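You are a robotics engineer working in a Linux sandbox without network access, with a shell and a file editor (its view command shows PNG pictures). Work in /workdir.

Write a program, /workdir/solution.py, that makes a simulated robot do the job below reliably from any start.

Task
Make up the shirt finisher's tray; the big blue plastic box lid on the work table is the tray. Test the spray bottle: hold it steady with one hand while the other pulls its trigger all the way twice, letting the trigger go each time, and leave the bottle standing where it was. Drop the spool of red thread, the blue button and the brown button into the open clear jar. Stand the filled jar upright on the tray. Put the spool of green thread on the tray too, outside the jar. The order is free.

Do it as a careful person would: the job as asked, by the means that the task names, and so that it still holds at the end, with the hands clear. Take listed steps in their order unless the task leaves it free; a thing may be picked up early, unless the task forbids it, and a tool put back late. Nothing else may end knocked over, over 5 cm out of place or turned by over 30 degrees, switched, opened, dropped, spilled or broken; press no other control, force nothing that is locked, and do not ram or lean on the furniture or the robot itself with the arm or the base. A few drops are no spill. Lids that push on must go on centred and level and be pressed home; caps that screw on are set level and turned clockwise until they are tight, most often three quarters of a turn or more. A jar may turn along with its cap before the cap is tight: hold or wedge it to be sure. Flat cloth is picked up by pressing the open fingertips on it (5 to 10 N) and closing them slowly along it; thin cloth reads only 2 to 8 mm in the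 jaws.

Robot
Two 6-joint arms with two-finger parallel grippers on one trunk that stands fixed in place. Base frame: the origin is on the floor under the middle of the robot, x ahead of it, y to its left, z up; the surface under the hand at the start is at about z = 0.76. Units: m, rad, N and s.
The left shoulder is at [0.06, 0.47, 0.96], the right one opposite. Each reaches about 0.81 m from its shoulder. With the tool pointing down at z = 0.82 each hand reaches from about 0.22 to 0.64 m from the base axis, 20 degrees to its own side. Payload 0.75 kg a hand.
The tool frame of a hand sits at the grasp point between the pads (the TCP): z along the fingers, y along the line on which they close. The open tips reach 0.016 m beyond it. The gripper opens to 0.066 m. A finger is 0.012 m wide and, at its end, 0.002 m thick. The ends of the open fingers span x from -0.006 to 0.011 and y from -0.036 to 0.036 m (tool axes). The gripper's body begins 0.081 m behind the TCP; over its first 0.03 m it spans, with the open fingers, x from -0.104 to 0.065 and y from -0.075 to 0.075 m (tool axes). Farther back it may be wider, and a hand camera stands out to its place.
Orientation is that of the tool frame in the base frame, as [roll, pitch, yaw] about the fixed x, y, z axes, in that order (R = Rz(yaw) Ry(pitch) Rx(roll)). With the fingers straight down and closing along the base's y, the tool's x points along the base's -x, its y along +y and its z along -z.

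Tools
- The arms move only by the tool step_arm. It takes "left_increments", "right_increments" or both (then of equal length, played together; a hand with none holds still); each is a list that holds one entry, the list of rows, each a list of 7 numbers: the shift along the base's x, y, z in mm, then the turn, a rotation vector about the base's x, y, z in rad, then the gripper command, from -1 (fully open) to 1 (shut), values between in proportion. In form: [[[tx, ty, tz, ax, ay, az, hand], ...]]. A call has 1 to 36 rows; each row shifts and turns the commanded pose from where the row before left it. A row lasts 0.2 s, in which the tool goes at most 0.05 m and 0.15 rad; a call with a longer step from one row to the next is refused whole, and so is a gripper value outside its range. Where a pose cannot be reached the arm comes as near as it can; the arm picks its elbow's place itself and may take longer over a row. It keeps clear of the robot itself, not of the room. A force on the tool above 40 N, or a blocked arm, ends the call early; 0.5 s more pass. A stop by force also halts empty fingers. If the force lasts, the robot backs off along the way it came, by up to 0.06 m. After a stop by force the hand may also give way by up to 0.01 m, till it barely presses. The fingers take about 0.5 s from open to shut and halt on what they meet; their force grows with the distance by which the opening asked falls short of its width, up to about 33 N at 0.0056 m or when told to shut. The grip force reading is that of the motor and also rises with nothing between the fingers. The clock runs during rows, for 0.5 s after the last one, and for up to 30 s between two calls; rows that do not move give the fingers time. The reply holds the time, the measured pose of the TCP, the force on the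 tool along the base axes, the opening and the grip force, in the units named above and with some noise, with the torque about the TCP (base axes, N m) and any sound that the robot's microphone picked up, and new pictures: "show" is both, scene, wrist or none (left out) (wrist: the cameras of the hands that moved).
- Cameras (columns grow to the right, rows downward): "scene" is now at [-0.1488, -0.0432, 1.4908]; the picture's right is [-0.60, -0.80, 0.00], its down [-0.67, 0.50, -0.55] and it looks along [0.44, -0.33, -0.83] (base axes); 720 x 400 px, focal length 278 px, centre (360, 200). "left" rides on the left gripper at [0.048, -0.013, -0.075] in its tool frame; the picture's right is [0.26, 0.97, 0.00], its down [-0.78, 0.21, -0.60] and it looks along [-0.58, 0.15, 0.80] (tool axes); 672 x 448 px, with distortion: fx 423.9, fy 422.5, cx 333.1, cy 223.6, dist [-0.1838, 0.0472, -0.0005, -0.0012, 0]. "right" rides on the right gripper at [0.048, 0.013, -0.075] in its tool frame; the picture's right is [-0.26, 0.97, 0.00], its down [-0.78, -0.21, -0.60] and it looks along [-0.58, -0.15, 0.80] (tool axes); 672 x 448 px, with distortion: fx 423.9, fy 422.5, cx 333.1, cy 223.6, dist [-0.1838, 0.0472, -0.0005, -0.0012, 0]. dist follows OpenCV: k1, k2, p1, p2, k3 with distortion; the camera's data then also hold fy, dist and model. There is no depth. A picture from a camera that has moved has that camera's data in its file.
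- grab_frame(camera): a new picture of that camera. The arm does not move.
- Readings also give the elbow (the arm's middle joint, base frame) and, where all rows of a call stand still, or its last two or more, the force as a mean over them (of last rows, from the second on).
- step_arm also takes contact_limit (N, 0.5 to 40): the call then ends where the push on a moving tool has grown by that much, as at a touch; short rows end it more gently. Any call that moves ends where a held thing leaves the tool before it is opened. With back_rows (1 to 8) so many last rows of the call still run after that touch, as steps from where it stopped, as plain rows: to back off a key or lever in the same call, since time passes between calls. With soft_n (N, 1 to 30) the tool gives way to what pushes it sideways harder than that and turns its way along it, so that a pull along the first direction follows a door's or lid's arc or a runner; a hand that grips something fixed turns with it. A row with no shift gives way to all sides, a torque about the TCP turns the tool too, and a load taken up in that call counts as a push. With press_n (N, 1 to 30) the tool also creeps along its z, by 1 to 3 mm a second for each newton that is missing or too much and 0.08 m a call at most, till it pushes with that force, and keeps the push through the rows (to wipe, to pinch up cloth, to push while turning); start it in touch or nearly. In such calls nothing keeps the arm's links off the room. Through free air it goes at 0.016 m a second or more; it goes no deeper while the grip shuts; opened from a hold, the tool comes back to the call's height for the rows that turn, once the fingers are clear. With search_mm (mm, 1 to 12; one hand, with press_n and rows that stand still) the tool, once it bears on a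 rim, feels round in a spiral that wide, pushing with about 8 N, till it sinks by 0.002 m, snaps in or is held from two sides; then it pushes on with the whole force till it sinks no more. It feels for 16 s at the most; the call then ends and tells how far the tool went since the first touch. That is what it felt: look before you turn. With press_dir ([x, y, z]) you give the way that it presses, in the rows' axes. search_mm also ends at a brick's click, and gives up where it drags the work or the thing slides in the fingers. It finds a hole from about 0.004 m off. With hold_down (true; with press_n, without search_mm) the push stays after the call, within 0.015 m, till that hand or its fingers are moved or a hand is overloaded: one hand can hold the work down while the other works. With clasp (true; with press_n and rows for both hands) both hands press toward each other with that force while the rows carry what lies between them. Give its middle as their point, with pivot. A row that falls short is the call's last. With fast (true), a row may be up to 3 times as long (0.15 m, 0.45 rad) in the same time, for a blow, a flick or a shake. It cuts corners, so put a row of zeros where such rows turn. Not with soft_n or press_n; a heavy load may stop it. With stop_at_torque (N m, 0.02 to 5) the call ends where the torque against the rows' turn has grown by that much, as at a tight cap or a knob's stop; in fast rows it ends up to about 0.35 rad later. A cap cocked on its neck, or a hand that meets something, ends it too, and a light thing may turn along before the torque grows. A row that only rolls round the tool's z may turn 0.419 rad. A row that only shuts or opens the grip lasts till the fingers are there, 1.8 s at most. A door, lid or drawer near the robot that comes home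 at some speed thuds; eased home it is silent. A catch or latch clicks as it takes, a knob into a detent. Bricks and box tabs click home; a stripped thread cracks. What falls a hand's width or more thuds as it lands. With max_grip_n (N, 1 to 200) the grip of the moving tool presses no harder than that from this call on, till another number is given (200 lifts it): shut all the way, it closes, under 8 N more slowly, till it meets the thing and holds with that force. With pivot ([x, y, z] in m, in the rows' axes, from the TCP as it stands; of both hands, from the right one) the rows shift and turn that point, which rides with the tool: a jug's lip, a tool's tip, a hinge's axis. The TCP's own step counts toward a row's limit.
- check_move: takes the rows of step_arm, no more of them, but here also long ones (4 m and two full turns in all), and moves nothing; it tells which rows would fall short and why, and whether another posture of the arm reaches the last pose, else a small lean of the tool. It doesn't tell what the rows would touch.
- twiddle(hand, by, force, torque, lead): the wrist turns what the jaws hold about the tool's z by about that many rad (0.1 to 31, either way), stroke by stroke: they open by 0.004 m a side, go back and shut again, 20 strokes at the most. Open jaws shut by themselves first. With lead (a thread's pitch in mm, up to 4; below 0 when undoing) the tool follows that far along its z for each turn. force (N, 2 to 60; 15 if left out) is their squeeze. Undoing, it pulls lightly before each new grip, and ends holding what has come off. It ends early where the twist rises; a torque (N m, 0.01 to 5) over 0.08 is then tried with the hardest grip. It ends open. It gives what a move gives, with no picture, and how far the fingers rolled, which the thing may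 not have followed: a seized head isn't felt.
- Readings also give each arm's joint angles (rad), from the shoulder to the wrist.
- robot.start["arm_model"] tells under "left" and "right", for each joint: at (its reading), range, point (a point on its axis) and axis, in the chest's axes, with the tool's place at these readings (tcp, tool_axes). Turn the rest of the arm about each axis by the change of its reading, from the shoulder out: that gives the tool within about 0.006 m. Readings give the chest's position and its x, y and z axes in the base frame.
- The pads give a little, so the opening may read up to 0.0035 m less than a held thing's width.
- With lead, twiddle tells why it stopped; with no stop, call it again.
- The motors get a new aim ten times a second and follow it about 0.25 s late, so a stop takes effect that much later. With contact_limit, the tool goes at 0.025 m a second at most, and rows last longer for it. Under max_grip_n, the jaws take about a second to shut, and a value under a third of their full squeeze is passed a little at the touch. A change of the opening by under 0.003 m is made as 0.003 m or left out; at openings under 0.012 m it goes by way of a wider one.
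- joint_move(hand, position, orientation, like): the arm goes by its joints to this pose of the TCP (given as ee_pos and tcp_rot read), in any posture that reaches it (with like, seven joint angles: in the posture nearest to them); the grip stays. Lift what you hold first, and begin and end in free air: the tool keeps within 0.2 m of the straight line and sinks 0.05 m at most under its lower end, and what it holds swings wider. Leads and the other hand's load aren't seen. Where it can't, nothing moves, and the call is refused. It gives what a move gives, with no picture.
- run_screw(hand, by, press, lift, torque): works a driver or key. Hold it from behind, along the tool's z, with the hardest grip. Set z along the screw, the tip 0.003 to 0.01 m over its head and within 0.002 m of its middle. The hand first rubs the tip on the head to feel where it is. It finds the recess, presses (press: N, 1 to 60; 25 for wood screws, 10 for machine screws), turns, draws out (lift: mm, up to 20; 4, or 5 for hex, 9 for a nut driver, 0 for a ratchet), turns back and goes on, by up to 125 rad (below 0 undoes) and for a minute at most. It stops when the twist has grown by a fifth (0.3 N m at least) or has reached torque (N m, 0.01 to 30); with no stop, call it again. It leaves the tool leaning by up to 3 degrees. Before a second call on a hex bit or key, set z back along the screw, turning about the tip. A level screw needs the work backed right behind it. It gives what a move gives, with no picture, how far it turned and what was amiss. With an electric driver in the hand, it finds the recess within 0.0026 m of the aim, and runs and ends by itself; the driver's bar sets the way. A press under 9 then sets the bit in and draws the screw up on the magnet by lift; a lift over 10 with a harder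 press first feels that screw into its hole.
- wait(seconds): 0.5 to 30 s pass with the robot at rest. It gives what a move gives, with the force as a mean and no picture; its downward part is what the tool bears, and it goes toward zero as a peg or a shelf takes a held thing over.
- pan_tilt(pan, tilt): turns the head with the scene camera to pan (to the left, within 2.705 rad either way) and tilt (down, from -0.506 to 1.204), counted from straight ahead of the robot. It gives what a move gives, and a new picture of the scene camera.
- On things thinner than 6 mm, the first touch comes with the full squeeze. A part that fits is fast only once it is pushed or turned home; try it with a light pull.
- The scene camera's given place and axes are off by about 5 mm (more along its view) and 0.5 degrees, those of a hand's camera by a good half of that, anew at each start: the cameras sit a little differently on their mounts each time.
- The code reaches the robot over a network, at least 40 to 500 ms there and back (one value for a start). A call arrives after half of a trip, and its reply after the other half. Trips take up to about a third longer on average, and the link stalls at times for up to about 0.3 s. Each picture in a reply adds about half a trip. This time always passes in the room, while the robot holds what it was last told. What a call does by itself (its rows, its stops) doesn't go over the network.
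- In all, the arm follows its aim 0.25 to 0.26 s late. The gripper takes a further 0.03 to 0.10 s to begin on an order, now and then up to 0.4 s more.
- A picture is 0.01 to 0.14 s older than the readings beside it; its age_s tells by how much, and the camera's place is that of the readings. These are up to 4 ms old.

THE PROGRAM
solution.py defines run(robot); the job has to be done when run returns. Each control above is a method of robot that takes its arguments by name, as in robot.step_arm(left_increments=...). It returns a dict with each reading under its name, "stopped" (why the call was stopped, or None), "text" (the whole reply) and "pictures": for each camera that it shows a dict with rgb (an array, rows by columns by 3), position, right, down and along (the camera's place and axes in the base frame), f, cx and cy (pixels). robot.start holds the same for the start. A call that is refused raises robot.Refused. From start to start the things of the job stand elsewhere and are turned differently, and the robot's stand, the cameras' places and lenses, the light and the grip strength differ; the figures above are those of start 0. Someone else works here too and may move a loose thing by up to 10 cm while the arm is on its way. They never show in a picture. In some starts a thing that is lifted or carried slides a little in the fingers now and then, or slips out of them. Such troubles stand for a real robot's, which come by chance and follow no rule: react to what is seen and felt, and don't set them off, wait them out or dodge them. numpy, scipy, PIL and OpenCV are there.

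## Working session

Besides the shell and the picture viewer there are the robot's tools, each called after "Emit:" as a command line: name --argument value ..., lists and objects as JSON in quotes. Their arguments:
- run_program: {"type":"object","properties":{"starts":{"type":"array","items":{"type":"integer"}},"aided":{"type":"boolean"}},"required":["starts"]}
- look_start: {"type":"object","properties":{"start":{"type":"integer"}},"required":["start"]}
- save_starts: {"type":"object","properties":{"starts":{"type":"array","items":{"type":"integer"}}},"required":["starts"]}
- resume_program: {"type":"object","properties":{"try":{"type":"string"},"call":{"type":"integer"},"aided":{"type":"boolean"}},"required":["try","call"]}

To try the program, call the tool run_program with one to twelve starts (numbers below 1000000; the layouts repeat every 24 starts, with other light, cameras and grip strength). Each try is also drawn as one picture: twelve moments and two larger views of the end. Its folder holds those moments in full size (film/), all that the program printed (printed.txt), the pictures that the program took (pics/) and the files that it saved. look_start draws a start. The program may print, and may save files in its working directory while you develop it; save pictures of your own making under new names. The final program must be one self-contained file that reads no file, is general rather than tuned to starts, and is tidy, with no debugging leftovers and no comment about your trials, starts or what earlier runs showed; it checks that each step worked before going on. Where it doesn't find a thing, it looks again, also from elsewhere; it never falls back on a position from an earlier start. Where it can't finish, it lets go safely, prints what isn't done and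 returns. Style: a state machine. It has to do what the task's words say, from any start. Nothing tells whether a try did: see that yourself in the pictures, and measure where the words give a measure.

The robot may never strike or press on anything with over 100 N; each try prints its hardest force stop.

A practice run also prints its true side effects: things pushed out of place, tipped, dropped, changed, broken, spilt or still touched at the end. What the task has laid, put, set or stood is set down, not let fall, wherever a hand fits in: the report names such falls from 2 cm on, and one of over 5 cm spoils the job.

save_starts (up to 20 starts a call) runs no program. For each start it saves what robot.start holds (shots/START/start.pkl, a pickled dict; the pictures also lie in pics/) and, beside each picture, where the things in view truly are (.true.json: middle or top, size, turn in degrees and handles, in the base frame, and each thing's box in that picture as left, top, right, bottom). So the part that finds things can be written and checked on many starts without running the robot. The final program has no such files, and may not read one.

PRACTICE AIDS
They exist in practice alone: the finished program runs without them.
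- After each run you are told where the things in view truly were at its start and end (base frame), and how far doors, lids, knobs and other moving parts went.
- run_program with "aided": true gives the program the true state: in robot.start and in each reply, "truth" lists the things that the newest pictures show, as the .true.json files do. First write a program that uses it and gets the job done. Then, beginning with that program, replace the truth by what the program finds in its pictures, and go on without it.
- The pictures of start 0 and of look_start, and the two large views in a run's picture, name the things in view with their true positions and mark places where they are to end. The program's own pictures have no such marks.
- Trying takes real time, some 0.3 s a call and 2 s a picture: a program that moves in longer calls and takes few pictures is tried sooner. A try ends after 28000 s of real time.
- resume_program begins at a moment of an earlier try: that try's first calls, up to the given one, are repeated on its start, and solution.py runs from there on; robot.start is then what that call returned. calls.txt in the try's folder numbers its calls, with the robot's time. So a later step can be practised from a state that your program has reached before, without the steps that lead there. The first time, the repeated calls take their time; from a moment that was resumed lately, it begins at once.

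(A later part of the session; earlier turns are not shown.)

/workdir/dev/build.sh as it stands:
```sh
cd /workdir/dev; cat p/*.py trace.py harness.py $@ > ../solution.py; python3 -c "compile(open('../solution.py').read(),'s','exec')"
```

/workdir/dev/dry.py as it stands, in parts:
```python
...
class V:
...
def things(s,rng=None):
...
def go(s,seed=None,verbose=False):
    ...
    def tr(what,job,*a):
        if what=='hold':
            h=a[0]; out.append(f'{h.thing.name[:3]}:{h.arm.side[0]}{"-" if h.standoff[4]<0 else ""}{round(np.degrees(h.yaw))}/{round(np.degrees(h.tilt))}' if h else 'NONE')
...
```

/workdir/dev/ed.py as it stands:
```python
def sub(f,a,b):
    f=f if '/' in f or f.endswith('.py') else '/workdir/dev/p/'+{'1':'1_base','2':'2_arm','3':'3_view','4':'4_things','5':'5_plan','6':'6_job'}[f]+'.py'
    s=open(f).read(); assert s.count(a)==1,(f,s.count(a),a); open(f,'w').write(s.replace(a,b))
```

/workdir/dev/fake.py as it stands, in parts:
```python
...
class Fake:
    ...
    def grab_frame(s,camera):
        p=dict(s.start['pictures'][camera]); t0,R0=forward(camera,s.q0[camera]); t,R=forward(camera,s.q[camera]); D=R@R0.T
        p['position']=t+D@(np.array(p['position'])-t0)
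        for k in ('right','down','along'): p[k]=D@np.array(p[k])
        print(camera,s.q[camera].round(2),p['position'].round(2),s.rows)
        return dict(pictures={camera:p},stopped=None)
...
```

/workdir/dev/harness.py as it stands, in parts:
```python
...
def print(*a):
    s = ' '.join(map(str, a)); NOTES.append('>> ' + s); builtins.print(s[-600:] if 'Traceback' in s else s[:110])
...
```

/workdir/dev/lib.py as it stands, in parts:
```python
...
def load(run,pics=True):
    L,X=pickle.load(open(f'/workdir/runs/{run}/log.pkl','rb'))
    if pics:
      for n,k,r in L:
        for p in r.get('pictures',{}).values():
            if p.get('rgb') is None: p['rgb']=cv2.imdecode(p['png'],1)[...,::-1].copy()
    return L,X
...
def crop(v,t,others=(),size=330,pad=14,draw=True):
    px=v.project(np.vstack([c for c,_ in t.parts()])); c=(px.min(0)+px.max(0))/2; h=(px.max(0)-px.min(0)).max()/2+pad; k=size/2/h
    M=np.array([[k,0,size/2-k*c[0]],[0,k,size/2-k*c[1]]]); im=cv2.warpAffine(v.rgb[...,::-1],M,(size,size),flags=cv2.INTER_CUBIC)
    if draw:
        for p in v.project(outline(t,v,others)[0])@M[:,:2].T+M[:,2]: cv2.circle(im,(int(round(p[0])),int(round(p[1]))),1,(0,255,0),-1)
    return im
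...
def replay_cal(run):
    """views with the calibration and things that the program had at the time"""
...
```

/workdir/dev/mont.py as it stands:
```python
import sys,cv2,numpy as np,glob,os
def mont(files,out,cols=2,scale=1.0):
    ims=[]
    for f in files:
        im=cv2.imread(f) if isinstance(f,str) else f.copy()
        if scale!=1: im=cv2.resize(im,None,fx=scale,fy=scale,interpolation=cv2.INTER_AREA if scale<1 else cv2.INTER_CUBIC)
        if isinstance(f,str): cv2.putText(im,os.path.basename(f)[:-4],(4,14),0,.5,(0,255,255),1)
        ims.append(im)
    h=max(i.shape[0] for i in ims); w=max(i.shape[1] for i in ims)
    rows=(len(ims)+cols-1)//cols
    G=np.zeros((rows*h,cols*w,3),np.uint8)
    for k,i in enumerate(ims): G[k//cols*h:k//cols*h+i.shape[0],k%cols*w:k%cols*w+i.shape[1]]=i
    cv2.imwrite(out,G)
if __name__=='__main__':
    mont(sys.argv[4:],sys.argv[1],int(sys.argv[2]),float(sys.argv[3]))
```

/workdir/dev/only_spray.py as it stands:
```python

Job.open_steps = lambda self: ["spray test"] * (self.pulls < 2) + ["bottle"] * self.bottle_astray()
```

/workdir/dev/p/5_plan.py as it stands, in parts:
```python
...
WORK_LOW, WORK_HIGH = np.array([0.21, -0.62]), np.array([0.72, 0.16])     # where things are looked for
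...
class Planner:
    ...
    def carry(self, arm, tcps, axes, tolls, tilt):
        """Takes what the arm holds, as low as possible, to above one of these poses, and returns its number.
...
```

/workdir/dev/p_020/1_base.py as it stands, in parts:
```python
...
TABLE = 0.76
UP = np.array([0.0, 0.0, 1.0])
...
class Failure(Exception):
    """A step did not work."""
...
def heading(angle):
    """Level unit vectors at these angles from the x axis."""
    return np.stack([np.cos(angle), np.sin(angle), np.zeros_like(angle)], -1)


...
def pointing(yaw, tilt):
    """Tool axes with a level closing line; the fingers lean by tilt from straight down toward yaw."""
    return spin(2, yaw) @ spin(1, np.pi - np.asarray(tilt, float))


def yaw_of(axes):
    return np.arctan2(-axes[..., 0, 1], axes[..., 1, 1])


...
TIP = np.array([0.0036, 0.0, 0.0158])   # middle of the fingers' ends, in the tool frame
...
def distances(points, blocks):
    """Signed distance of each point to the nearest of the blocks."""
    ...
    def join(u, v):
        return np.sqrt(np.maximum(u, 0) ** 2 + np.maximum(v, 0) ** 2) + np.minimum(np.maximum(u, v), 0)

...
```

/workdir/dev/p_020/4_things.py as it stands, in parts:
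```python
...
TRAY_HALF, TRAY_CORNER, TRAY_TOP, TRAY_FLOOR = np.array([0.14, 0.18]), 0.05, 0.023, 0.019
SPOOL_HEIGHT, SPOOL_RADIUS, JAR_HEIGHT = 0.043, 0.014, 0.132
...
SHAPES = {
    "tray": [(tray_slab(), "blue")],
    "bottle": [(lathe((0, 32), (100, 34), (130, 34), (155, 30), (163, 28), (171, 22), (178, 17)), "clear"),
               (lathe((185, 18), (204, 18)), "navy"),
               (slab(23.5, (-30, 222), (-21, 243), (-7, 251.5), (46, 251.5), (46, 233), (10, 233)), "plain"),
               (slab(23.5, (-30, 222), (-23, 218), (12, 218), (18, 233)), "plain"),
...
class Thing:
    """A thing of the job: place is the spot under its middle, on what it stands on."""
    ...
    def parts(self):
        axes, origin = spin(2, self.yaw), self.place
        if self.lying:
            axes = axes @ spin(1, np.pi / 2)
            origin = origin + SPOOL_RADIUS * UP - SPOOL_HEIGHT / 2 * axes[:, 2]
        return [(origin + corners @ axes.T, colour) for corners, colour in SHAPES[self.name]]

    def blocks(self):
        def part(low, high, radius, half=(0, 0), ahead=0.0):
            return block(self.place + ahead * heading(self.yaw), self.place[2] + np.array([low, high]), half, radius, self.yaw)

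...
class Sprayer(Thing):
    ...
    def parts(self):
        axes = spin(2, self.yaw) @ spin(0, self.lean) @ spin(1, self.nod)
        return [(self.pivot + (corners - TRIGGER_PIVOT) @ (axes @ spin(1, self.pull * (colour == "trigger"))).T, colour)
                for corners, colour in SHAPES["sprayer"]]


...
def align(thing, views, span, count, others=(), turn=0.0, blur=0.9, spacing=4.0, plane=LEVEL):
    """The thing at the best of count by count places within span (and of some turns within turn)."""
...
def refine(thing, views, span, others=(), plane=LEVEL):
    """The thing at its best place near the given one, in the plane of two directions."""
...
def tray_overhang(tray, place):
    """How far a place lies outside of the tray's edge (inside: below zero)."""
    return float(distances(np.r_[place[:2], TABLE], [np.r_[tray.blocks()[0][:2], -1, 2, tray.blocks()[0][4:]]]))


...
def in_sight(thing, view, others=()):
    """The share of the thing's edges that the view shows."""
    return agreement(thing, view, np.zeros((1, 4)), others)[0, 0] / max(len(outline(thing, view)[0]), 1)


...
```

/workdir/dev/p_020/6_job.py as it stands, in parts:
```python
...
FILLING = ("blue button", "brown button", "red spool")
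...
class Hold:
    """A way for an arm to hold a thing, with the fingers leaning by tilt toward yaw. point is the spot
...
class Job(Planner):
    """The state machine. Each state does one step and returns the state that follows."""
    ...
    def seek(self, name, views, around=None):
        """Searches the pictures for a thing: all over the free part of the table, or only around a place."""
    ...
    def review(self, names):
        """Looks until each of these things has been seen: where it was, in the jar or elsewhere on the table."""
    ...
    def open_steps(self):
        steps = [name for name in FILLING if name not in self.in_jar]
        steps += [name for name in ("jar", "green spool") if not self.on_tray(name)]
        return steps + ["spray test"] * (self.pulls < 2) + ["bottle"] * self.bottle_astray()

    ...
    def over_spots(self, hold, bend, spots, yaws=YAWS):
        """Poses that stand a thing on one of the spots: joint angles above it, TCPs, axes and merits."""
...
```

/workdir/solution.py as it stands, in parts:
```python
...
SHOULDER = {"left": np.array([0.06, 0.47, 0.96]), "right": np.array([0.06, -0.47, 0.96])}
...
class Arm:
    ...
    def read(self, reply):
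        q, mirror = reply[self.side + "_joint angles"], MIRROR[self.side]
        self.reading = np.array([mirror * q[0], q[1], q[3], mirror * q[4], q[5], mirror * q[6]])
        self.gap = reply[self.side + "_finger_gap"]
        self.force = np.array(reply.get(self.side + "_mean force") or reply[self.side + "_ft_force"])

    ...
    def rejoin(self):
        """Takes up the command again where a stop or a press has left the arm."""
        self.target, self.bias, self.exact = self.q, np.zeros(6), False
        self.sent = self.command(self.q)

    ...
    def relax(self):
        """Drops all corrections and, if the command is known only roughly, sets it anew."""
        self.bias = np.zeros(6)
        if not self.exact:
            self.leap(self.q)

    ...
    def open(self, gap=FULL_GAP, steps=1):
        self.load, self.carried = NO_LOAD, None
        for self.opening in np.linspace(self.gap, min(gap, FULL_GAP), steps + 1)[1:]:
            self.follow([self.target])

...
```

View /workdir/dev/m.png

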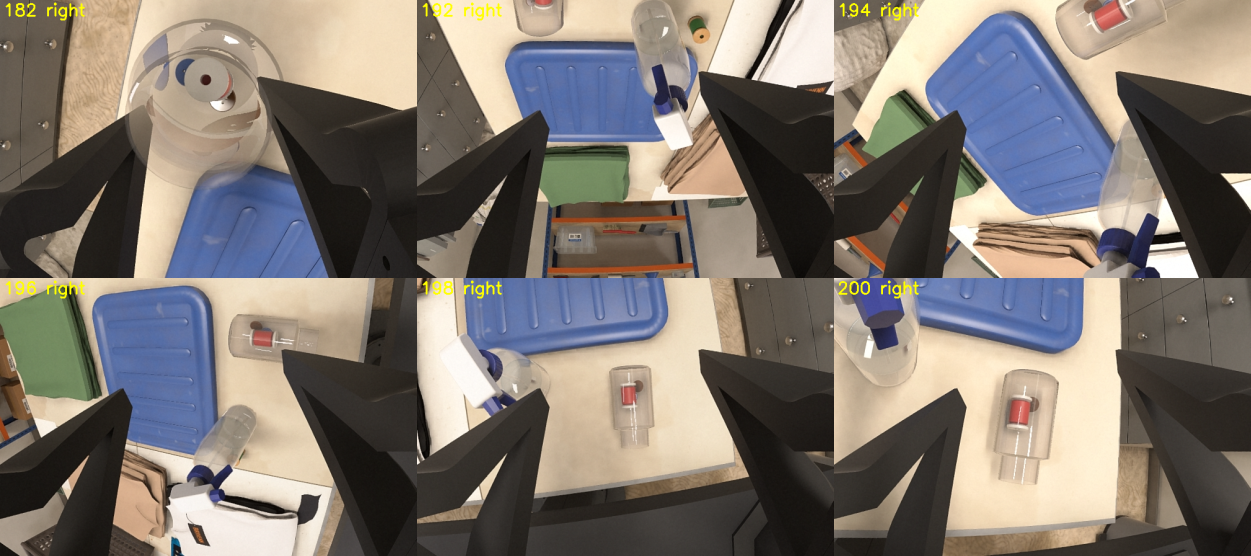

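```bash
cd /workdir/dev && python3 - <<'E'
from ed import sub
# geometry
sub('1','''def combinations(*values):''','''def tilt_of(axes):
    return np.arctan2(-axes[..., 2, 0], -axes[..., 2, 2])


def combinations(*values):''')
sub('4','''SPOOL_HEIGHT, SPOOL_RADIUS, JAR_HEIGHT = 0.043, 0.014, 0.132
''','''SPOOL_HEIGHT, JAR_HEIGHT = 0.043, 0.132
RADIUS = {"jar": 0.035, "spool": 0.014, "button": 0.011}
''')
sub('4','''    """A thing of the job: place is the spot under its middle, on what it stands on."""
''','''    """A thing of the job: place is the spot under its middle, on what it stands on. If it lies on its side,
    its top points toward yaw."""
''')
sub('4','''        self.reach = {"tray": 0.18, "bottle": 0.06, "jar": 0.035}.get(self.kind, 0.02)
        self.height = max(corners[:, 2].max() for corners, _ in SHAPES[name])
''','''        self.length = max(corners[:, 2].max() for corners, _ in SHAPES[name])
        self.height = 2 * RADIUS[self.kind] if lying else self.length
        self.reach = self.length / 2 if lying else {"tray": 0.18, "bottle": 0.06, "jar": 0.035}.get(self.kind, 0.02)
''')
sub('4',"origin = origin + SPOOL_RADIUS * UP - SPOOL_HEIGHT / 2 * axes[:, 2]","origin = origin + (self.height * UP - self.length * axes[:, 2]) / 2")
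sub('4','''        if self.kind == "jar":
            return [part(0, 0.103, 0.035), part(0.103, JAR_HEIGHT, 0.0235)]
        if self.kind == "button":
            return [part(0, 0.004, 0.011)]
        if self.lying:
            return [part(0, 2 * SPOOL_RADIUS, 0, (SPOOL_HEIGHT / 2, SPOOL_RADIUS))]
        return [part(0, SPOOL_HEIGHT, SPOOL_RADIUS)]
''','''        if self.lying:
            return [part(0, self.height, 0, (self.length / 2, self.height / 2))]
        if self.kind == "jar":
            return [part(0, 0.103, RADIUS["jar"]), part(0.103, JAR_HEIGHT, 0.0235)]
        return [part(0, self.height, RADIUS[self.kind])]
''')
E
grep -n "SPOOL_RADIUS" p/*.py *.py | cut -c1-120
cat > t46.py <<'E'
from lib import *
print(tilt_of(pointing(np.array([.3,2,-2]),np.array([.5,-.7,1.3]))))
P,V,L,X,things_at=replay_cal('020_start60')
T=things_at(194); T.pop('jar',None); others=[t for k,t in T.items() if k!='tray']
print([t for t in L[198][2]['truth'] if t['name']=='pin jar'])
g=refine(Thing('jar',[.343,-.23,TABLE],np.radians(177),True),[V[i] for i in (192,194,196,198,200)],.01,others); print(g.place,np.degrees(g.yaw),g.edge,g.shown)
for i,v in V.items():
    if i>190 and in_sight(g,v,others)>.3:
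        f=refine(g,[v],.007,others); print(i,round(in_sight(g,v,others),2),round(f.edge,2),((f.place-g.place)*1000).round(1)[:2],round(np.degrees(f.yaw-g.yaw),1),end=' | ')
mont([crop(V[i],g,others) for i in (194,196,198,200)],'m.png',4,1)
E
python3 t46.py
```

```text
p/6_job.py:42:        self.height, depth = (SPOOL_RADIUS, 0.009) if thing.lying else self.grip[:2]
[ 0.5 -0.7  1.3]
[{'name': 'pin jar', 'centre': [0.343, -0.23, 0.794], 'size': [0.07, 0.07, 0.132], 'yaw': 87.0, 'tilt': 90, 'foot_top_z': [0.752, 0.836]}]
[ 0.3362 -0.2317  0.76  ] 174.6223223898094 1.4848429457062118 3.235865769343453
194 0.31 1.71 [0.9 0. ] 0.3 | 196 0.72 1.4 [ 0.6 -1.2] 0.3 | 198 1.0 1.29 [-0.8 -0.4] 0.6 | 200 1.0 1.54 [-0.2  1. ] 0.3 | 209 0.7 1.12 [0.6 0.6] 0.3 | 211 1.0 1.5 [-0.6  0. ] 1.0 | 213 1.0 1.21 [-0.2  0.2] 0.7 | 218 0.7 1.11 [-2.9 -4.1] 1.0 | 223 1.0 1.43 [ 0.  -0.6] 0.3 | 225 1.0 1.61 [-0.4 -1. ] 0.7 | 227 0.54 0.76 [ 0.  -0.2] 2.4 | 232 0.92 1.24 [ 0.6 -0.2] 0.0 | 236 1.0 1.33 [-1.6  0.2] 0.0 | 238 1.0 1.44 [0.6 1. ] 1.0 | 240 1.0 1.09 [-1.2 -3.1] 1.3 | 245 0.97 1.29 [-1.  -0.2] 0.6 | 249 1.0 1.35 [-1.2 -0.4] 0.7 | 252 0.88 1.42 [-0.2 -0.8] 1.0 | 255 1.0 1.4 [-0.6 -0.6] 0.6 | 257 1.0 1.37 [-0.6 -0.4] 0.7 | 260 0.83 1.09 [-2.9 -4.3] 0.3 | 268 0.87 1.01 [0.2 1.9] 1.3 | 272 0.71 0.93 [ 0.4 -1.4] 0.0 | 280 0.67 0.85 [ 0.  -0.7] 1.0 | 282 0.97 1.59 [-1.2 -0.4] 0.3 | 285 1.0 1.55 [-0.4 -0.4] 0.7 | 289 0.31 1.89 [-0.6 -2.2] 2.0 | 
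```

View /workdir/dev/m.png

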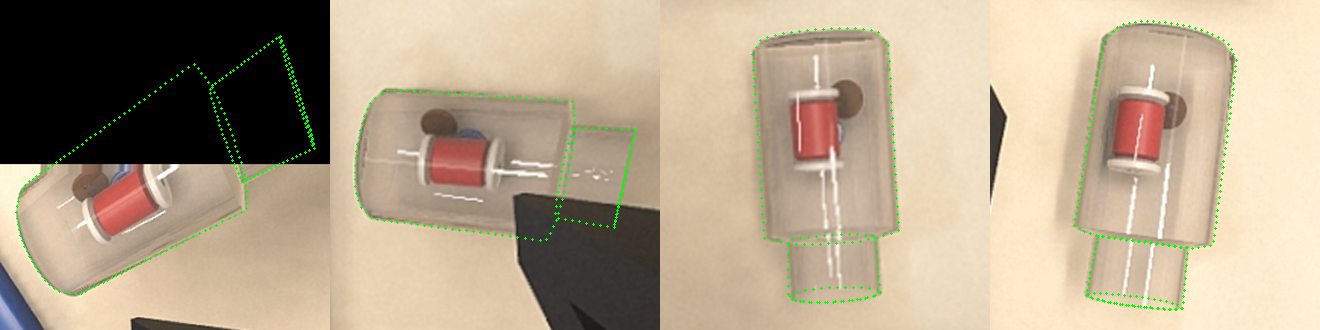

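```bash
cd /workdir/dev && head -8 ../runs/020_start60/notes.txt | cut -c1-100; python3 - <<'E'
from lib import *
L,X=load('020_start60',False)
for i in (183,187,192,194,196,198,200,225,289):
    print(i,[(t['centre'],t['yaw'],t['tilt'],t['foot_top_z']) for t in L[i][2]['truth'] if t['name']=='pin jar'],[(t['centre']) for t in L[i][2]['truth'] if t['name']=='thread spool'])
print([t for t in L[0][2]['truth'] if t['name']=='pin jar'])
E
```

```text
46 seek tray [ 595.7 -143.2  760. ] -1  e2.08 c0.45 s6.8
46 seek bottle [405.1 -61.5 760. ] 207  e1.56 c0.50 s8.4
46 seek jar [ 375.  -336.2  760. ] 0  e1.62 c0.00 s6.4
46 seek red spool [ 383.4 -133.   760. ] 0  e1.73 c0.36 s8.7
46 seek green spool [410.8  14.1 760. ] 0  e1.74 c0.74 s10.5
46 seek blue button [ 272.4 -291.   760. ] 0  e2.41 c0.54 s8.0
46 seek brown button [ 325.1 -137.5  760. ] 0  e2.48 c0.64 s13.0
46 explored [-1.8  0.1 -0.6  2.8  3.6 -1.4] [ 3.7  1.  -3.8] | [-0.1 -0.1 -0.1 -1.5  0.3 -0.7] [ 0.8
183 [([0.343, -0.231, 0.794], 87.0, 90, [0.752, 0.836])] [[0.363, -0.228, 0.777], [0.414, 0.016, 0.781]]
187 [([0.343, -0.23, 0.794], 87.0, 90, [0.752, 0.836])] [[0.363, -0.228, 0.777], [0.414, 0.016, 0.781]]
192 [([0.343, -0.23, 0.794], 87.0, 90, [0.752, 0.836])] [[0.363, -0.228, 0.777], [0.414, 0.016, 0.781]]
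194 [([0.343, -0.23, 0.794], 87.0, 90, [0.752, 0.836])] [[0.363, -0.228, 0.777], [0.414, 0.016, 0.781]]
196 [([0.343, -0.23, 0.794], 87.0, 90, [0.752, 0.836])] [[0.363, -0.228, 0.777], [0.414, 0.016, 0.781]]
198 [([0.343, -0.23, 0.794], 87.0, 90, [0.752, 0.836])] [[0.363, -0.228, 0.777], [0.414, 0.016, 0.781]]
200 [([0.343, -0.23, 0.794], 87.0, 90, [0.752, 0.836])] [[0.363, -0.228, 0.777], [0.414, 0.016, 0.781]]
225 [([0.343, -0.23, 0.794], 87.0, 90, [0.752, 0.836])] [[0.363, -0.228, 0.777], [0.414, 0.016, 0.781]]
289 [([0.343, -0.23, 0.794], 87.0, 90, [0.752, 0.836])] [[0.363, -0.228, 0.777], [0.414, 0.016, 0.781]]
[{'name': 'pin jar', 'centre': [0.382, -0.335, 0.826], 'size': [0.07, 0.07, 0.132], 'yaw': 24.0, 'tilt': 0, 'foot_top_z': [0.76, 0.892]}]
```

```bash
cd /workdir/dev && python3 - <<'E'
from ed import sub
sub('4','''def search(name, views, low, high, known):
    """The thing's likeliest pose between low and high, or None. known holds the other things."""''',
'''def search(name, views, low, high, known, toppled=False):
    """The thing's likeliest pose between low and high, or None. known holds the other things;
    toppled asks for the jar on its side."""''')
sub('4','''    poses = {"bottle": [(yaw, False) for yaw in np.arange(16) * np.pi / 8],
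''','''    poses = {"bottle": [(yaw, False) for yaw in np.arange(16) * np.pi / 8],
             "jar": [(yaw, toppled) for yaw in np.arange(16 if toppled else 1) * np.pi / 8],
''')
sub('4','''            guesses.append(align(Thing(name, place, yaw, lying), near, span, count, turn=0.17 * (name in poses),
                                 blur=2.0, spacing=8.0))
''','''            guesses.append(align(Thing(name, place, yaw, lying), near, span, count, turn=turn, blur=2.0, spacing=8.0))
''')
sub('4','''    guesses = []
''','''    guesses, turn = [], 0.17 * (toppled or name in ("bottle", "tray"))
''')
E
cat > t47.py <<'E'
from lib import *
P,V,L,X,things_at=replay_cal('020_start60')
T=things_at(194); c=T.pop('jar').place[:2]
lo,hi=np.maximum(WORK_LOW,c-.16),np.minimum(WORK_HIGH,c+.16)
for idx in ((192,194),(192,194,196),(192,194,196,198),(209,211),(223,225,227),(245,247,249)):
    t=time.process_time(); f=search('jar',[V[i] for i in idx],lo,hi,T,True); t1=time.process_time(); g=search('jar',[V[i] for i in idx],lo,hi,T)
    print(idx,f and (f.place,round(np.degrees(f.yaw)),round(f.edge,2),round(f.shown,1)),round(t1-t,1),g and g.edge,round(time.process_time()-t1,1))
E
OMP_NUM_THREADS=1 python3 t47.py
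```

```text
(192, 194) (array([ 0.365 , -0.2354,  0.76  ]), -3, np.float64(0.89), np.float64(1.4)) 11.1 None 0.2
(192, 194, 196) (array([ 0.3661, -0.2355,  0.76  ]), -4, np.float64(0.96), np.float64(2.3)) 15.5 None 0.3
(192, 194, 196, 198) (array([ 0.3364, -0.2324,  0.76  ]), 175, np.float64(1.56), np.float64(2.2)) 20.2 None 0.4
(209, 211) (array([ 0.3363, -0.2315,  0.76  ]), 175, np.float64(1.27), np.float64(1.7)) 11.8 None 0.2
(223, 225, 227) (array([ 0.3358, -0.2326,  0.76  ]), 175, np.float64(1.36), np.float64(2.5)) 15.5 None 0.3
(245, 247, 249) (array([ 0.3352, -0.2319,  0.76  ]), 175, np.float64(1.43), np.float64(2.2)) 13.2 None 0.3
```

```bash
cd /workdir/dev && python3 - <<'E'
from ed import sub
sub('6','''        self.height, depth = (SPOOL_RADIUS, 0.009) if thing.lying else self.grip[:2]
        self.point = TIP - [0, 0, depth]
''','''        self.height, depth = (thing.height / 2, 0.009) if thing.lying else self.grip[:2]
        self.point = TIP - [0, 0, depth]
        if thing.toppled:                   # held by its neck, with the fingers leaning toward its bottom
            self.point = self.point + np.copysign(grip.height - thing.length / 2, tilt) * pointing(0, tilt)[0]
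''')
sub('6','''    def firm(self):
''','''    def righted(self):
        """The same hold, once the hand has turned a lying thing upright."""
        if not self.thing.lying:
            return self
        hold = Hold(Thing(self.thing.name, self.thing.place), self.grip, self.arm, self.tilt - np.copysign(np.pi / 2, self.tilt))
        hold.yaw = self.yaw
        return hold

    def firm(self):
''')
sub('4','''        self.kind = name.split()[-1]
''','''        self.kind, self.toppled = name.split()[-1], lying and name == "jar"
''')
sub('6',"tilts, height = [hold.tilt - np.copysign(np.pi / 2, hold.tilt)], 0.015","tilts, height = [hold.righted().tilt], 0.015")
sub('6',"def seek(self, name, views, around=None):","def seek(self, name, views, around=None, toppled=False):")
sub('6',"found = search(name, views, low, high, self.things)\n","found = search(name, views, low, high, self.things, toppled)\n")
sub('6','''                if not self.seek(name, views):
                    self.things.pop(name, None)

    def on_tray(self, name):
        return (name in self.set_on_tray and name in self.things and "tray" in self.things
''','''                last = self.things.pop(name, None)
                if not self.seek(name, views) and name == "jar":
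                    self.upset |= self.seek(name, views, last and last.place, toppled=True)

    def outside_jar(self, name):
        """Tells whether a thing that should be in the jar has been found outside of it, and takes note of that."""
        thing, jar = self.things.pop(name, None), self.things["jar"]
        if thing and np.linalg.norm((thing.place - jar.place)[:2]) > jar.reach + 0.008:
            self.things[name] = thing
            self.in_jar.remove(name)
        return name not in self.in_jar

    def on_tray(self, name):
        return (name in self.set_on_tray and name in self.things and "tray" in self.things and not self.things[name].toppled
''')
sub('6','''        self.step, self.hold, self.spots, self.returning = None, None, None, False
''','''        self.upset = False                  # whether the jar has lain on its side since its filling was checked
        self.step, self.hold, self.spots, self.returning = None, None, None, False
''')
sub('6','''                merit += self.over_spots(hold, bend, spots, yaws)[-1].reshape(len(spots), -1).max(0)
            else:
''','''                merit += self.over_spots(hold, bend, spots, yaws)[-1].reshape(len(spots), -1).max(0)
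            elif thing.toppled:
                merit += self.over_spots(hold.righted(), bend, spots)[-1].max()
                merit[int(hold.tilt < 0)] = -np.inf
            else:
''')
sub('6','''        if step not in self.things:
''','''        if step not in self.things or step in FILLING and self.things["jar"].toppled:
''')
sub('6','''        steps = [step for step in self.open_steps() if self.setbacks[step] < 7]
''','''        if self.upset and not self.things["jar"].toppled:
            return self.check_filling
        steps = [step for step in self.open_steps() if self.setbacks[step] < 7]
''')
sub('6','''            if self.seek(name, views, jar.place):
                if np.linalg.norm((self.things[name].place - jar.place)[:2]) > jar.reach + 0.008:
                    self.in_jar.remove(name)
                    raise Failure("it has missed the jar")
                del self.things[name]
        return self.choose
''','''            if self.seek(name, views, jar.place) and self.outside_jar(name):
                raise Failure("it has missed the jar")
        return self.choose

    def check_filling(self):
        """Looks for what may have fallen out of the jar."""
        names = sorted(self.in_jar)
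        self.review(names)
        self.upset = False
        spilled = [name for name in names if self.outside_jar(name)]
        if spilled:
            print("Fallen out of the jar: " + ", ".join(spilled))
        return self.choose
''')
sub('6','''        q, tcp, axes, merit = self.over_spots(hold, np.sign(arm.q[4]), self.spots, yaws)
''','''        if hold.thing.toppled and not self.returning:
            hold = hold.righted()
        q, tcp, axes, merit = self.over_spots(hold, np.sign(arm.q[4]), self.spots, yaws)
''')
sub('6','''        best = some[self.carry(arm, tcp[some], axes[some], -merit[some], hold.tilt)]
''','''        best = some[self.carry(arm, tcp[some], axes[some], -merit[some], hold.height - self.hold.height)]
        self.hold = hold
''')
sub('5','''    def carry(self, arm, tcps, axes, tolls, tilt):
        """Takes what the arm holds, as low as possible, to above one of these poses, and returns its number.
        Only a spool may lean on the way."""''','''    def carry(self, arm, tcps, axes, tolls, climb):
        """Takes what the arm holds, as low as possible, to above one of these poses, and returns its number.
        The hand ends higher by climb. Only a spool may lean to and fro on the way."""''')
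sub('5','''        start = np.r_[position, yaw_of(now), tilt]
        goals = np.tile(start, (len(tcps), 1))
        goals[:, :2], goals[:, 3] = tcps[:, :2], yaw_of(axes)
''','''        start = np.r_[position, yaw_of(now), tilt_of(now)]
        goals = np.c_[tcps[:, :2], np.full(len(tcps), position[2] + climb), yaw_of(axes), tilt_of(axes)]
''')
sub('5','''("table",) if arm.carried.kind == "bottle" else ("table", "tray"))''','''("table",) if climb or arm.carried.kind == "bottle" else ("table", "tray"))''')
E
cat > dry_top.py <<'E'
# toppled jar at random places, kinematically
import sys
args=sys.argv[1:]; sys.argv=['x','-']
from dry import *
import dry
def case(s,seed):
    rng=np.random.default_rng([s,seed]); D,_=things(s); tr=D['tray'].place
    for n in FILLING: D.pop(n)
    while True:
        kind=rng.choice(['rim out','rim in','any'],p=[.45,.25,.3])
        if kind=='any': p=D['jar'].place+rng.uniform(0,1)*(tr-[.06,0,0]-D['jar'].place); yaw=rng.uniform(-np.pi,np.pi)
        else: p=np.r_[tr[0]-.14,tr[1]+rng.uniform(-.14,.06),TABLE]; yaw=np.pi*(kind=='rim out')+rng.normal()*.5
        t=Thing('jar',p+rng.uniform(.09,.12)*heading(yaw),yaw+rng.normal()*.2,True)
        pts=t.place+np.linspace(-.066,.04,6)[:,None]*heading(t.yaw); oh=np.array([tray_overhang(D['tray'],x) for x in pts])
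        if (oh<-.025).all(): t.place[2]+=TRAY_FLOOR
        elif not (oh>.03).all(): continue
        c=np.vstack([c for c,_ in t.parts()])
        if c[:,0].min()>.22 and distances(pts+.035*UP,D['bottle'].blocks()+D['green spool'].blocks()).min()>.036 and distances(c,D['bottle'].blocks()).min()>0 and t.place[1]>tr[1]-.24: break
    D['jar']=t; return D,f'{kind} {t.place.round(2)} {np.degrees(t.yaw):.0f}'
_init=Job.__init__
def init(s,r): _init(s,r); s.in_jar=set(FILLING); s.pulls=2
Job.__init__=init
dry_things=things
for seed in map(int,args):
    for s in range(24):
        dry.things=lambda s_,rng=None:case(s,seed)
        go(s)
E
export OMP_NUM_THREADS=1; (timeout 560 python3 dry_top.py 0 > /tmp/a.txt 2>&1 & timeout 560 python3 dry_top.py 1 > /tmp/b.txt 2>&1; wait); cat /tmp/a.txt /tmp/b.txt | cut -c1-170
```

```text
0 None any [ 0.28 -0.15  0.76] 114 jar:r114/-8 ^ gre:r-180/-8 ^ <The job is done.> top [77, 45] [-0.03  0.09] [-0.08 -0.09] t143 cpu2
1 None rim in [ 0.58 -0.07  0.78] 20 NONE gre:r-30/0 ^ NONE <looking: no way found to do: jar> NONE <looking: no way found to do: jar> NONE <looking: no way found to do: 
2 None any [ 0.32 -0.22  0.76] -166 jar:r-166/-8 ^ gre:r120/0 <The job is done.> top [72, 45] [-0.03  0.09] [-0.08 -0.09] t126 cpu2
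3 None rim out [ 0.35 -0.25  0.76] 187 jar:r187/-8 ^ gre:r105/-8 ^ <The job is done.> top [75, 45] [-0.03  0.09] [-0.08 -0.09] t139 cpu2
4 None rim out [ 0.36 -0.2   0.76] 187 jar:r187/-8 ^ gre:r135/-24 ^ <The job is done.> top [68, 45] [-0.04  0.09] [-0.08 -0.03] t126 cpu1
5 None any [ 0.61 -0.19  0.78] 19 NONE gre:r-180/-32 ^ NONE <looking: no way found to do: jar> NONE <looking: no way found to do: jar> NONE <looking: no way found to do: 
6 None rim in [ 0.56 -0.09  0.78] 56 NONE gre:r135/0 ^ NONE <looking: no way found to do: jar> NONE <looking: no way found to do: jar> NONE <looking: no way found to do: 
7 None rim in [ 0.56 -0.11  0.78] -13 NONE gre:r60/0 ^ NONE <looking: no way found to do: jar> NONE <looking: no way found to do: jar> NONE <looking: no way found to do: 
8 None rim out [ 0.38 -0.24  0.76] 222 jar:r402/8 ^ gre:r30/0 ^ <The job is done.> top [55, 45] [-0.04  0.09] [-0.08 -0.03] t142 cpu1
9 None rim in [ 0.57 -0.27  0.78] 8 NONE gre:r-180/-40 ^ NONE <looking: no way found to do: jar> NONE <looking: no way found to do: jar> NONE <looking: no way found to do
10 None any [ 0.33 -0.15  0.76] 115 jar:r115/-16 ^ gre:r120/-8 ^ <The job is done.> top [66, 45] [-0.03  0.09] [-0.08 -0.09] t139 cpu1
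11 None any [ 0.37 -0.35  0.76] -154 jar:r26/8 ^ gre:r-165/-16 ^ <The job is done.> top [55, 45] [-0.03  0.09] [-0.08 -0.03] t146 cpu1
12 None rim in [ 0.55 -0.14  0.78] 34 NONE gre:r-15/40 NONE <looking: no way found to do: jar> NONE <looking: no way found to do: jar> NONE <looking: no way found to do: 
13 None rim in [ 0.54 -0.03  0.78] 40 NONE gre:r105/0 ^ NONE <looking: no way found to do: jar> NONE <looking: no way found to do: jar> NONE <looking: no way found to do:
14 None rim in [ 0.56 -0.1   0.78] 5 NONE gre:r-180/-32 ^ NONE <looking: no way found to do: jar> NONE <looking: no way found to do: jar> NONE <looking: no way found to d
15 None rim out [ 0.36 -0.18  0.76] 215 jar:r395/8 ^ gre:r-165/-16 ^ <The job is done.> top [55, 45] [-0.03  0.09] [-0.08 -0.03] t141 cpu1
16 None rim in [ 0.55 -0.14  0.78] 51 NONE gre:r-165/-24 ^ NONE <looking: no way found to do: jar> NONE <looking: no way found to do: jar> NONE <looking: no way found to 
17 None rim out [ 0.36 -0.15  0.76] 154 jar:r154/-16 ^ gre:r150/0 ^ <The job is done.> top [85, 45] [-0.03  0.09] [-0.08 -0.03] t153 cpu2
18 None rim in [ 0.56 -0.12  0.78] 49 NONE gre:r165/-32 ^ NONE <looking: no way found to do: jar> NONE <looking: no way found to do: jar> NONE <looking: no way found to d
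19 None any [ 0.6  -0.34  0.78] 19 NONE gre:r-75/-32 ^ NONE <looking: no way found to do: jar> NONE <looking: no way found to do: jar> NONE <looking: no way found to do: 
20 None rim out [ 0.38 -0.26  0.76] 225 jar:r405/8 ^ gre:r90/0 ^ <The job is done.> top [55, 45] [-0.03  0.09] [-0.08 -0.03] t139 cpu1
21 None any [ 0.5  -0.06  0.78] 75 NONE gre:r-180/-32 ^ NONE <looking: no way found to do: jar> NONE <looking: no way found to do: jar> NONE <looking: no way found to do:
22 None rim in [ 0.51 -0.23  0.78] 80 jar:r80/-8 gre:r-165/0 ^ <The job is done.> top [66, 45] [-0.03  0.09] [-0.08 -0.03] t120 cpu1
23 None rim in [ 0.55 -0.2   0.78] 3 NONE gre:r90/0 ^ NONE <looking: no way found to do: jar> NONE <looking: no way found to do: jar> NONE <looking: no way found to do: j
0 None rim out [ 0.35 -0.31  0.76] 196 jar:r376/8 ^ gre:r-180/-8 ^ <The job is done.> top [55, 45] [-0.03  0.09] [-0.08 -0.09] t138 cpu1
1 None rim out [ 0.34 -0.29  0.76] 184 jar:r184/-8 ^ gre:r-165/0 ^ <The job is done.> top [75, 45] [-0.03  0.09] [-0.08 -0.09] t123 cpu1
2 None any [ 0.36 -0.27  0.76] -115 jar:r-115/-8 ^ gre:r120/0 <The job is done.> top [71, 45] [-0.03  0.09] [-0.08 -0.03] t153 cpu2
3 None any [ 0.56 -0.21  0.78] 7 NONE gre:r-165/-8 ^ NONE <looking: no way found to do: jar> NONE <looking: no way found to do: jar> NONE <looking: no way found to do: ja
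4 None rim out [ 0.38 -0.24  0.76] 175 jar:r175/-8 ^ gre:r135/-24 ^ <The job is done.> top [73, 45] [-0.04  0.09] [-0.08 -0.03] t140 cpu1
5 None rim in [ 0.56 -0.25  0.78] -3 NONE gre:r0/40 NONE <looking: no way found to do: jar> NONE <looking: no way found to do: jar> NONE <looking: no way found to do: jar
6 None rim in [ 0.57 -0.12  0.78] 16 NONE gre:r45/-8 ^ NONE <looking: no way found to do: jar> NONE <looking: no way found to do: jar> NONE <looking: no way found to do: 
7 None any [ 0.37 -0.26  0.76] -104 jar:r-104/-8 ^ gre:r15/0 ^ <The job is done.> top [59, 45] [-0.03  0.09] [-0.08 -0.03] t133 cpu2
8 None rim out [ 0.39 -0.25  0.76] 227 jar:r407/8 ^ gre:r30/0 ^ <The job is done.> top [55, 45] [-0.04  0.09] [-0.08 -0.03] t138 cpu1
9 None any [ 0.5  -0.24  0.78] -90 jar:r-90/-8 ^ gre:r-180/-40 ^ <The job is done.> top [66, 45] [-0.03  0.09] [-0.08 -0.09] t163 cpu1
10 None rim out [ 0.39 -0.28  0.76] 245 jar:r245/-8 ^ gre:r90/-8 <The job is done.> top [59, 45] [-0.03  0.09] [-0.08 -0.09] t141 cpu2
11 None rim out [ 0.41 -0.2   0.76] 201 jar:r381/8 ^ gre:r-165/-16 ^ <The job is done.> top [55, 45] [-0.03  0.09] [-0.08 -0.03] t150 cpu1
12 None rim in [ 0.58 -0.2   0.78] 7 NONE gre:r-15/40 NONE <looking: no way found to do: jar> NONE <looking: no way found to do: jar> NONE <looking: no way found to do: j
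13 None rim in [ 0.55 -0.12  0.78] 11 NONE gre:r60/0 ^ NONE <looking: no way found to do: jar> NONE <looking: no way found to do: jar> NONE <looking: no way found to do: 
14 None any [ 0.55 -0.24  0.78] -47 jar:r133/8 gre:r-180/-32 ^ <The job is done.> top [74, 45] [-0.03  0.09] [-0.08 -0.09] t137 cpu1
15 None rim in [ 0.56 -0.12  0.78] 27 NONE gre:r-165/-16 ^ NONE <looking: no way found to do: jar> NONE <looking: no way found to do: jar> NONE <looking: no way found to 
16 None rim out [ 0.36 -0.23  0.76] 211 jar:r391/8 ^ gre:r-180/-16 ^ <The job is done.> top [55, 45] [-0.03  0.09] [-0.08 -0.03] t143 cpu1
17 None rim in [ 0.56 -0.12  0.78] 16 NONE gre:r-165/-8 ^ NONE <looking: no way found to do: jar> NONE <looking: no way found to do: jar> NONE <looking: no way found to d
18 None rim in [ 0.56 -0.13  0.78] -11 NONE gre:r165/-32 ^ NONE <looking: no way found to do: jar> NONE <looking: no way found to do: jar> NONE <looking: no way found to 
/workdir/dev/p/5_plan.py:87: UserWarning: Gimbal lock detected. Setting third angle to zero since it is not possible to uniquely determine all angles.
  arm.relax()
19 None rim in [ 0.54 -0.27  0.78] 38 jar:r218/0 gre:r135/-24 ^ <The job is done.> top [74, 45] [-0.03 -0.09] [-0.08  0.14] t131 cpu1
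20 None rim in [ 0.55 -0.14  0.78] -39 NONE gre:r90/0 ^ NONE <looking: no way found to do: jar> NONE <looking: no way found to do: jar> NONE <looking: no way found to do:
21 None any [ 0.37 -0.27  0.76] -112 jar:r-112/-8 ^ gre:r-180/-32 ^ <The job is done.> top [71, 45] [-0.03  0.09] [-0.08 -0.09] t172 cpu2
22 None any [ 0.3  -0.28  0.76] -155 jar:r25/8 ^ gre:r15/0 ^ <The job is done.> top [55, 45] [-0.03  0.09] [-0.08 -0.03] t138 cpu1
23 None any [ 0.32 -0.23  0.76] 162 jar:r162/-8 ^ gre:r120/0 ^ <The job is done.> top [79, 45] [-0.03  0.09] [-0.08 -0.03] t127 cpu2
```

```bash
cd /workdir/dev && sed -n 183,192p ../runs/020_start60/calls.txt; cat > mk_resume.py <<'E'
# python mk_resume.py run call [extra.py] : dev entry that goes on from a logged moment with that moment's knowledge
import sys,pickle,numpy as np
run,call=sys.argv[1],int(sys.argv[2]); L,X=pickle.load(open(f'/workdir/runs/{run}/log.pkl','rb'))
s=[x for x in X if x[0] in('confirm','explored','hold') and x[1]<=call][-1]
T={k:(np.round(v[0],5).tolist(),float(v[1]),bool(v[2])) for k,v in s[2].items()}
open('/workdir/dev/resume.py','w').write(f'''
def prepare(J): pass
def _run(robot):
    st = dict(robot.wait(seconds=0.5)); st['pictures'] = {{s: robot.grab_frame(camera=s)['pictures'][s] for s in SHOULDER}}
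    robot.start = st; robot.log[0] = ('start', {{}}, st)
    J = Job(robot)
    for a, e in zip(J.arms, {[e.round(6).tolist() for e in s[3]]}):
        a.errors = np.array(e); a.opening = a.gap; a.rejoin(); a.relax(); a.open()
    J.things = {{k: Thing(k, *v) for k, v in {T}.items()}}
    J.in_jar = set(FILLING) - set(J.things)
    J.explore = lambda: J.choose
    prepare(J)
    J.run()
'''+(open(sys.argv[3]).read() if len(sys.argv)>3 else ''))
E
cat > x_prep.py <<'E'
def prepare(J):
    J.things['jar'] = Thing('jar', [0.445, -0.23, TABLE]); J.pulls = 2
E
python3 mk_resume.py 020_start60 187 x_prep.py; sh build.sh resume.py; tail -20 ../solution.py | cut -c1-200
```

```text
183 430.8 s step_arm
184 432.2 s step_arm
185 433.3 s step_arm
186 434.2 s step_arm
187 436.9 s step_arm
188 437.8 s step_arm
189 439.1 s step_arm
190 440.0 s joint_move
191 443.6 s step_arm
192 443.8 s grab_frame
    robot = Logged(robot); t = time.process_time()
    try: _run(robot)
    except Exception: print(traceback.format_exc())
    finally:
        print('cpu', round(time.process_time() - t)); robot.save()

def prepare(J): pass
def _run(robot):
    st = dict(robot.wait(seconds=0.5)); st['pictures'] = {s: robot.grab_frame(camera=s)['pictures'][s] for s in SHOULDER}
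    robot.start = st; robot.log[0] = ('start', {}, st)
    J = Job(robot)
    for a, e in zip(J.arms, [[-0.031665, 0.001966, -0.009989, 0.048856, 0.062655, -0.024864, 0.003704, 0.001037, -0.003809, -0.003176, 0.002598, 0.000411], [-0.001156, -0.001138, -0.002144, -0.025315,
        a.errors = np.array(e); a.opening = a.gap; a.rejoin(); a.relax(); a.open()
    J.things = {k: Thing(k, *v) for k, v in {'tray': ([0.59488, -0.14595, 0.76], -0.011474502910976039, False), 'bottle': ([0.4058, -0.06263, 0.76], 3.6184960253205753, False), 'jar': ([0.37096, -0.33
    J.in_jar = set(FILLING) - set(J.things)
    J.explore = lambda: J.choose
    prepare(J)
    J.run()
def prepare(J):
    J.things['jar'] = Thing('jar', [0.445, -0.23, TABLE]); J.pulls = 2
```

Emit:
resume_program --try "020_start60" --call 187 --aided true

```text
start 60: the program ran to its end; ended at 920 s after 191 calls; force stops 0; side effects: none; picture: runs/021_start60/film.png
truly, at the start (base frame, m): spray bottle middle [0.41, -0.06, 0.86], turned -180.0 degrees; spray trigger middle [0.375, -0.079, 0.967], turned to -0.0 degrees (shut 0.0, open 20.0); thread spool middle [0.388, -0.132, 0.781], turned 17.0 degrees; pin jar middle [0.382, -0.335, 0.826], turned 24.0 degrees; button middle [0.279, -0.29, 0.762], turned 100.0 degrees; button middle [0.33, -0.137, 0.762], turned 9.0 degrees; box lid middle [0.6, -0.14, 0.772], turned -90.0 degrees; thread spool middle [0.414, 0.016, 0.781], turned -16.0 degrees; iron heat dial middle [0.307, 0.507, 0.853], turned to 0.0 degrees (shut 0.0, open 270.0); iron middle [0.3, 0.505, 0.867], turned -166.0 degrees; spray head middle [0.398, -0.064, 0.892], turned 180.0 degrees; folded white shirt middle [0.417, 0.29, 0.795], its own corners (two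 of the hem, then the upper outer ends) [[0.584, 0.317, 0.792], [0.581, 0.262, 0.793], [0.52, 0.307, 0.791], [0.516, 0.264, 0.796]], the middle of its top edge [0.606, 0.287, 0.789], 26% lying open; stiff black shirt middle [0.458, 0.31, 0.779], turned -87.0 degrees; hang tag middle [0.516, 0.304, 0.803], its own corners [[0.55, 0.269, 0.8], [0.528, 0.351, 0.8], [0.483, 0.339, 0.803], [0.505, 0.257, 0.803]], 100% lying open
truly, at the end (base frame, m): spray bottle middle [0.412, -0.057, 0.86], turned -178.0 degrees; spray trigger middle [0.378, -0.078, 0.967], turned to -0.0 degrees (shut 0.0, open 20.0); thread spool middle [0.569, -0.033, 0.805], turned 28.0 degrees; pin jar middle [0.566, -0.05, 0.845], turned -76.0 degrees; button middle [0.546, -0.031, 0.794], turned -137.0 degrees; box lid middle [0.6, -0.14, 0.772], turned -90.0 degrees; thread spool middle [0.523, -0.169, 0.801], turned -15.0 degrees; iron heat dial middle [0.307, 0.507, 0.853], turned to 0.0 degrees (shut 0.0, open 270.0); iron middle [0.3, 0.505, 0.867], turned -166.0 degrees; folded white shirt middle [0.417, 0.29, 0.795], its own corners (two of the hem, then the upper outer ends) [[0.584, 0.317, 0.792], [0.581, 0.262, 0.793], [0.52, 0.307, 0.791], [0.516, 0.264, 0.796]], the middle of its top edge [0.606, 0.287, 0.789], 26% lying open; stiff black shirt middle [0.458, 0.31, 0.779], turned -87.0 degrees; hang tag middle [0.516, 0.304, 0.803], its own corners [[0.55, 0.269, 0.8], [0.528, 0.351, 0.8], [0.483, 0.339, 0.803], [0.505, 0.257, 0.803]], 100% lying open
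truly, parts that move: spray trigger turns from 0 (shut) to 20 (open) degrees: -0 at the start, -0 to -0 on the way, -0 at the end; iron heat dial turns from 0 (shut) to 270 (open) degrees: 0 at the start, 0 to 0 on the way, 0 at the end
The job is done.
cpu 72
```

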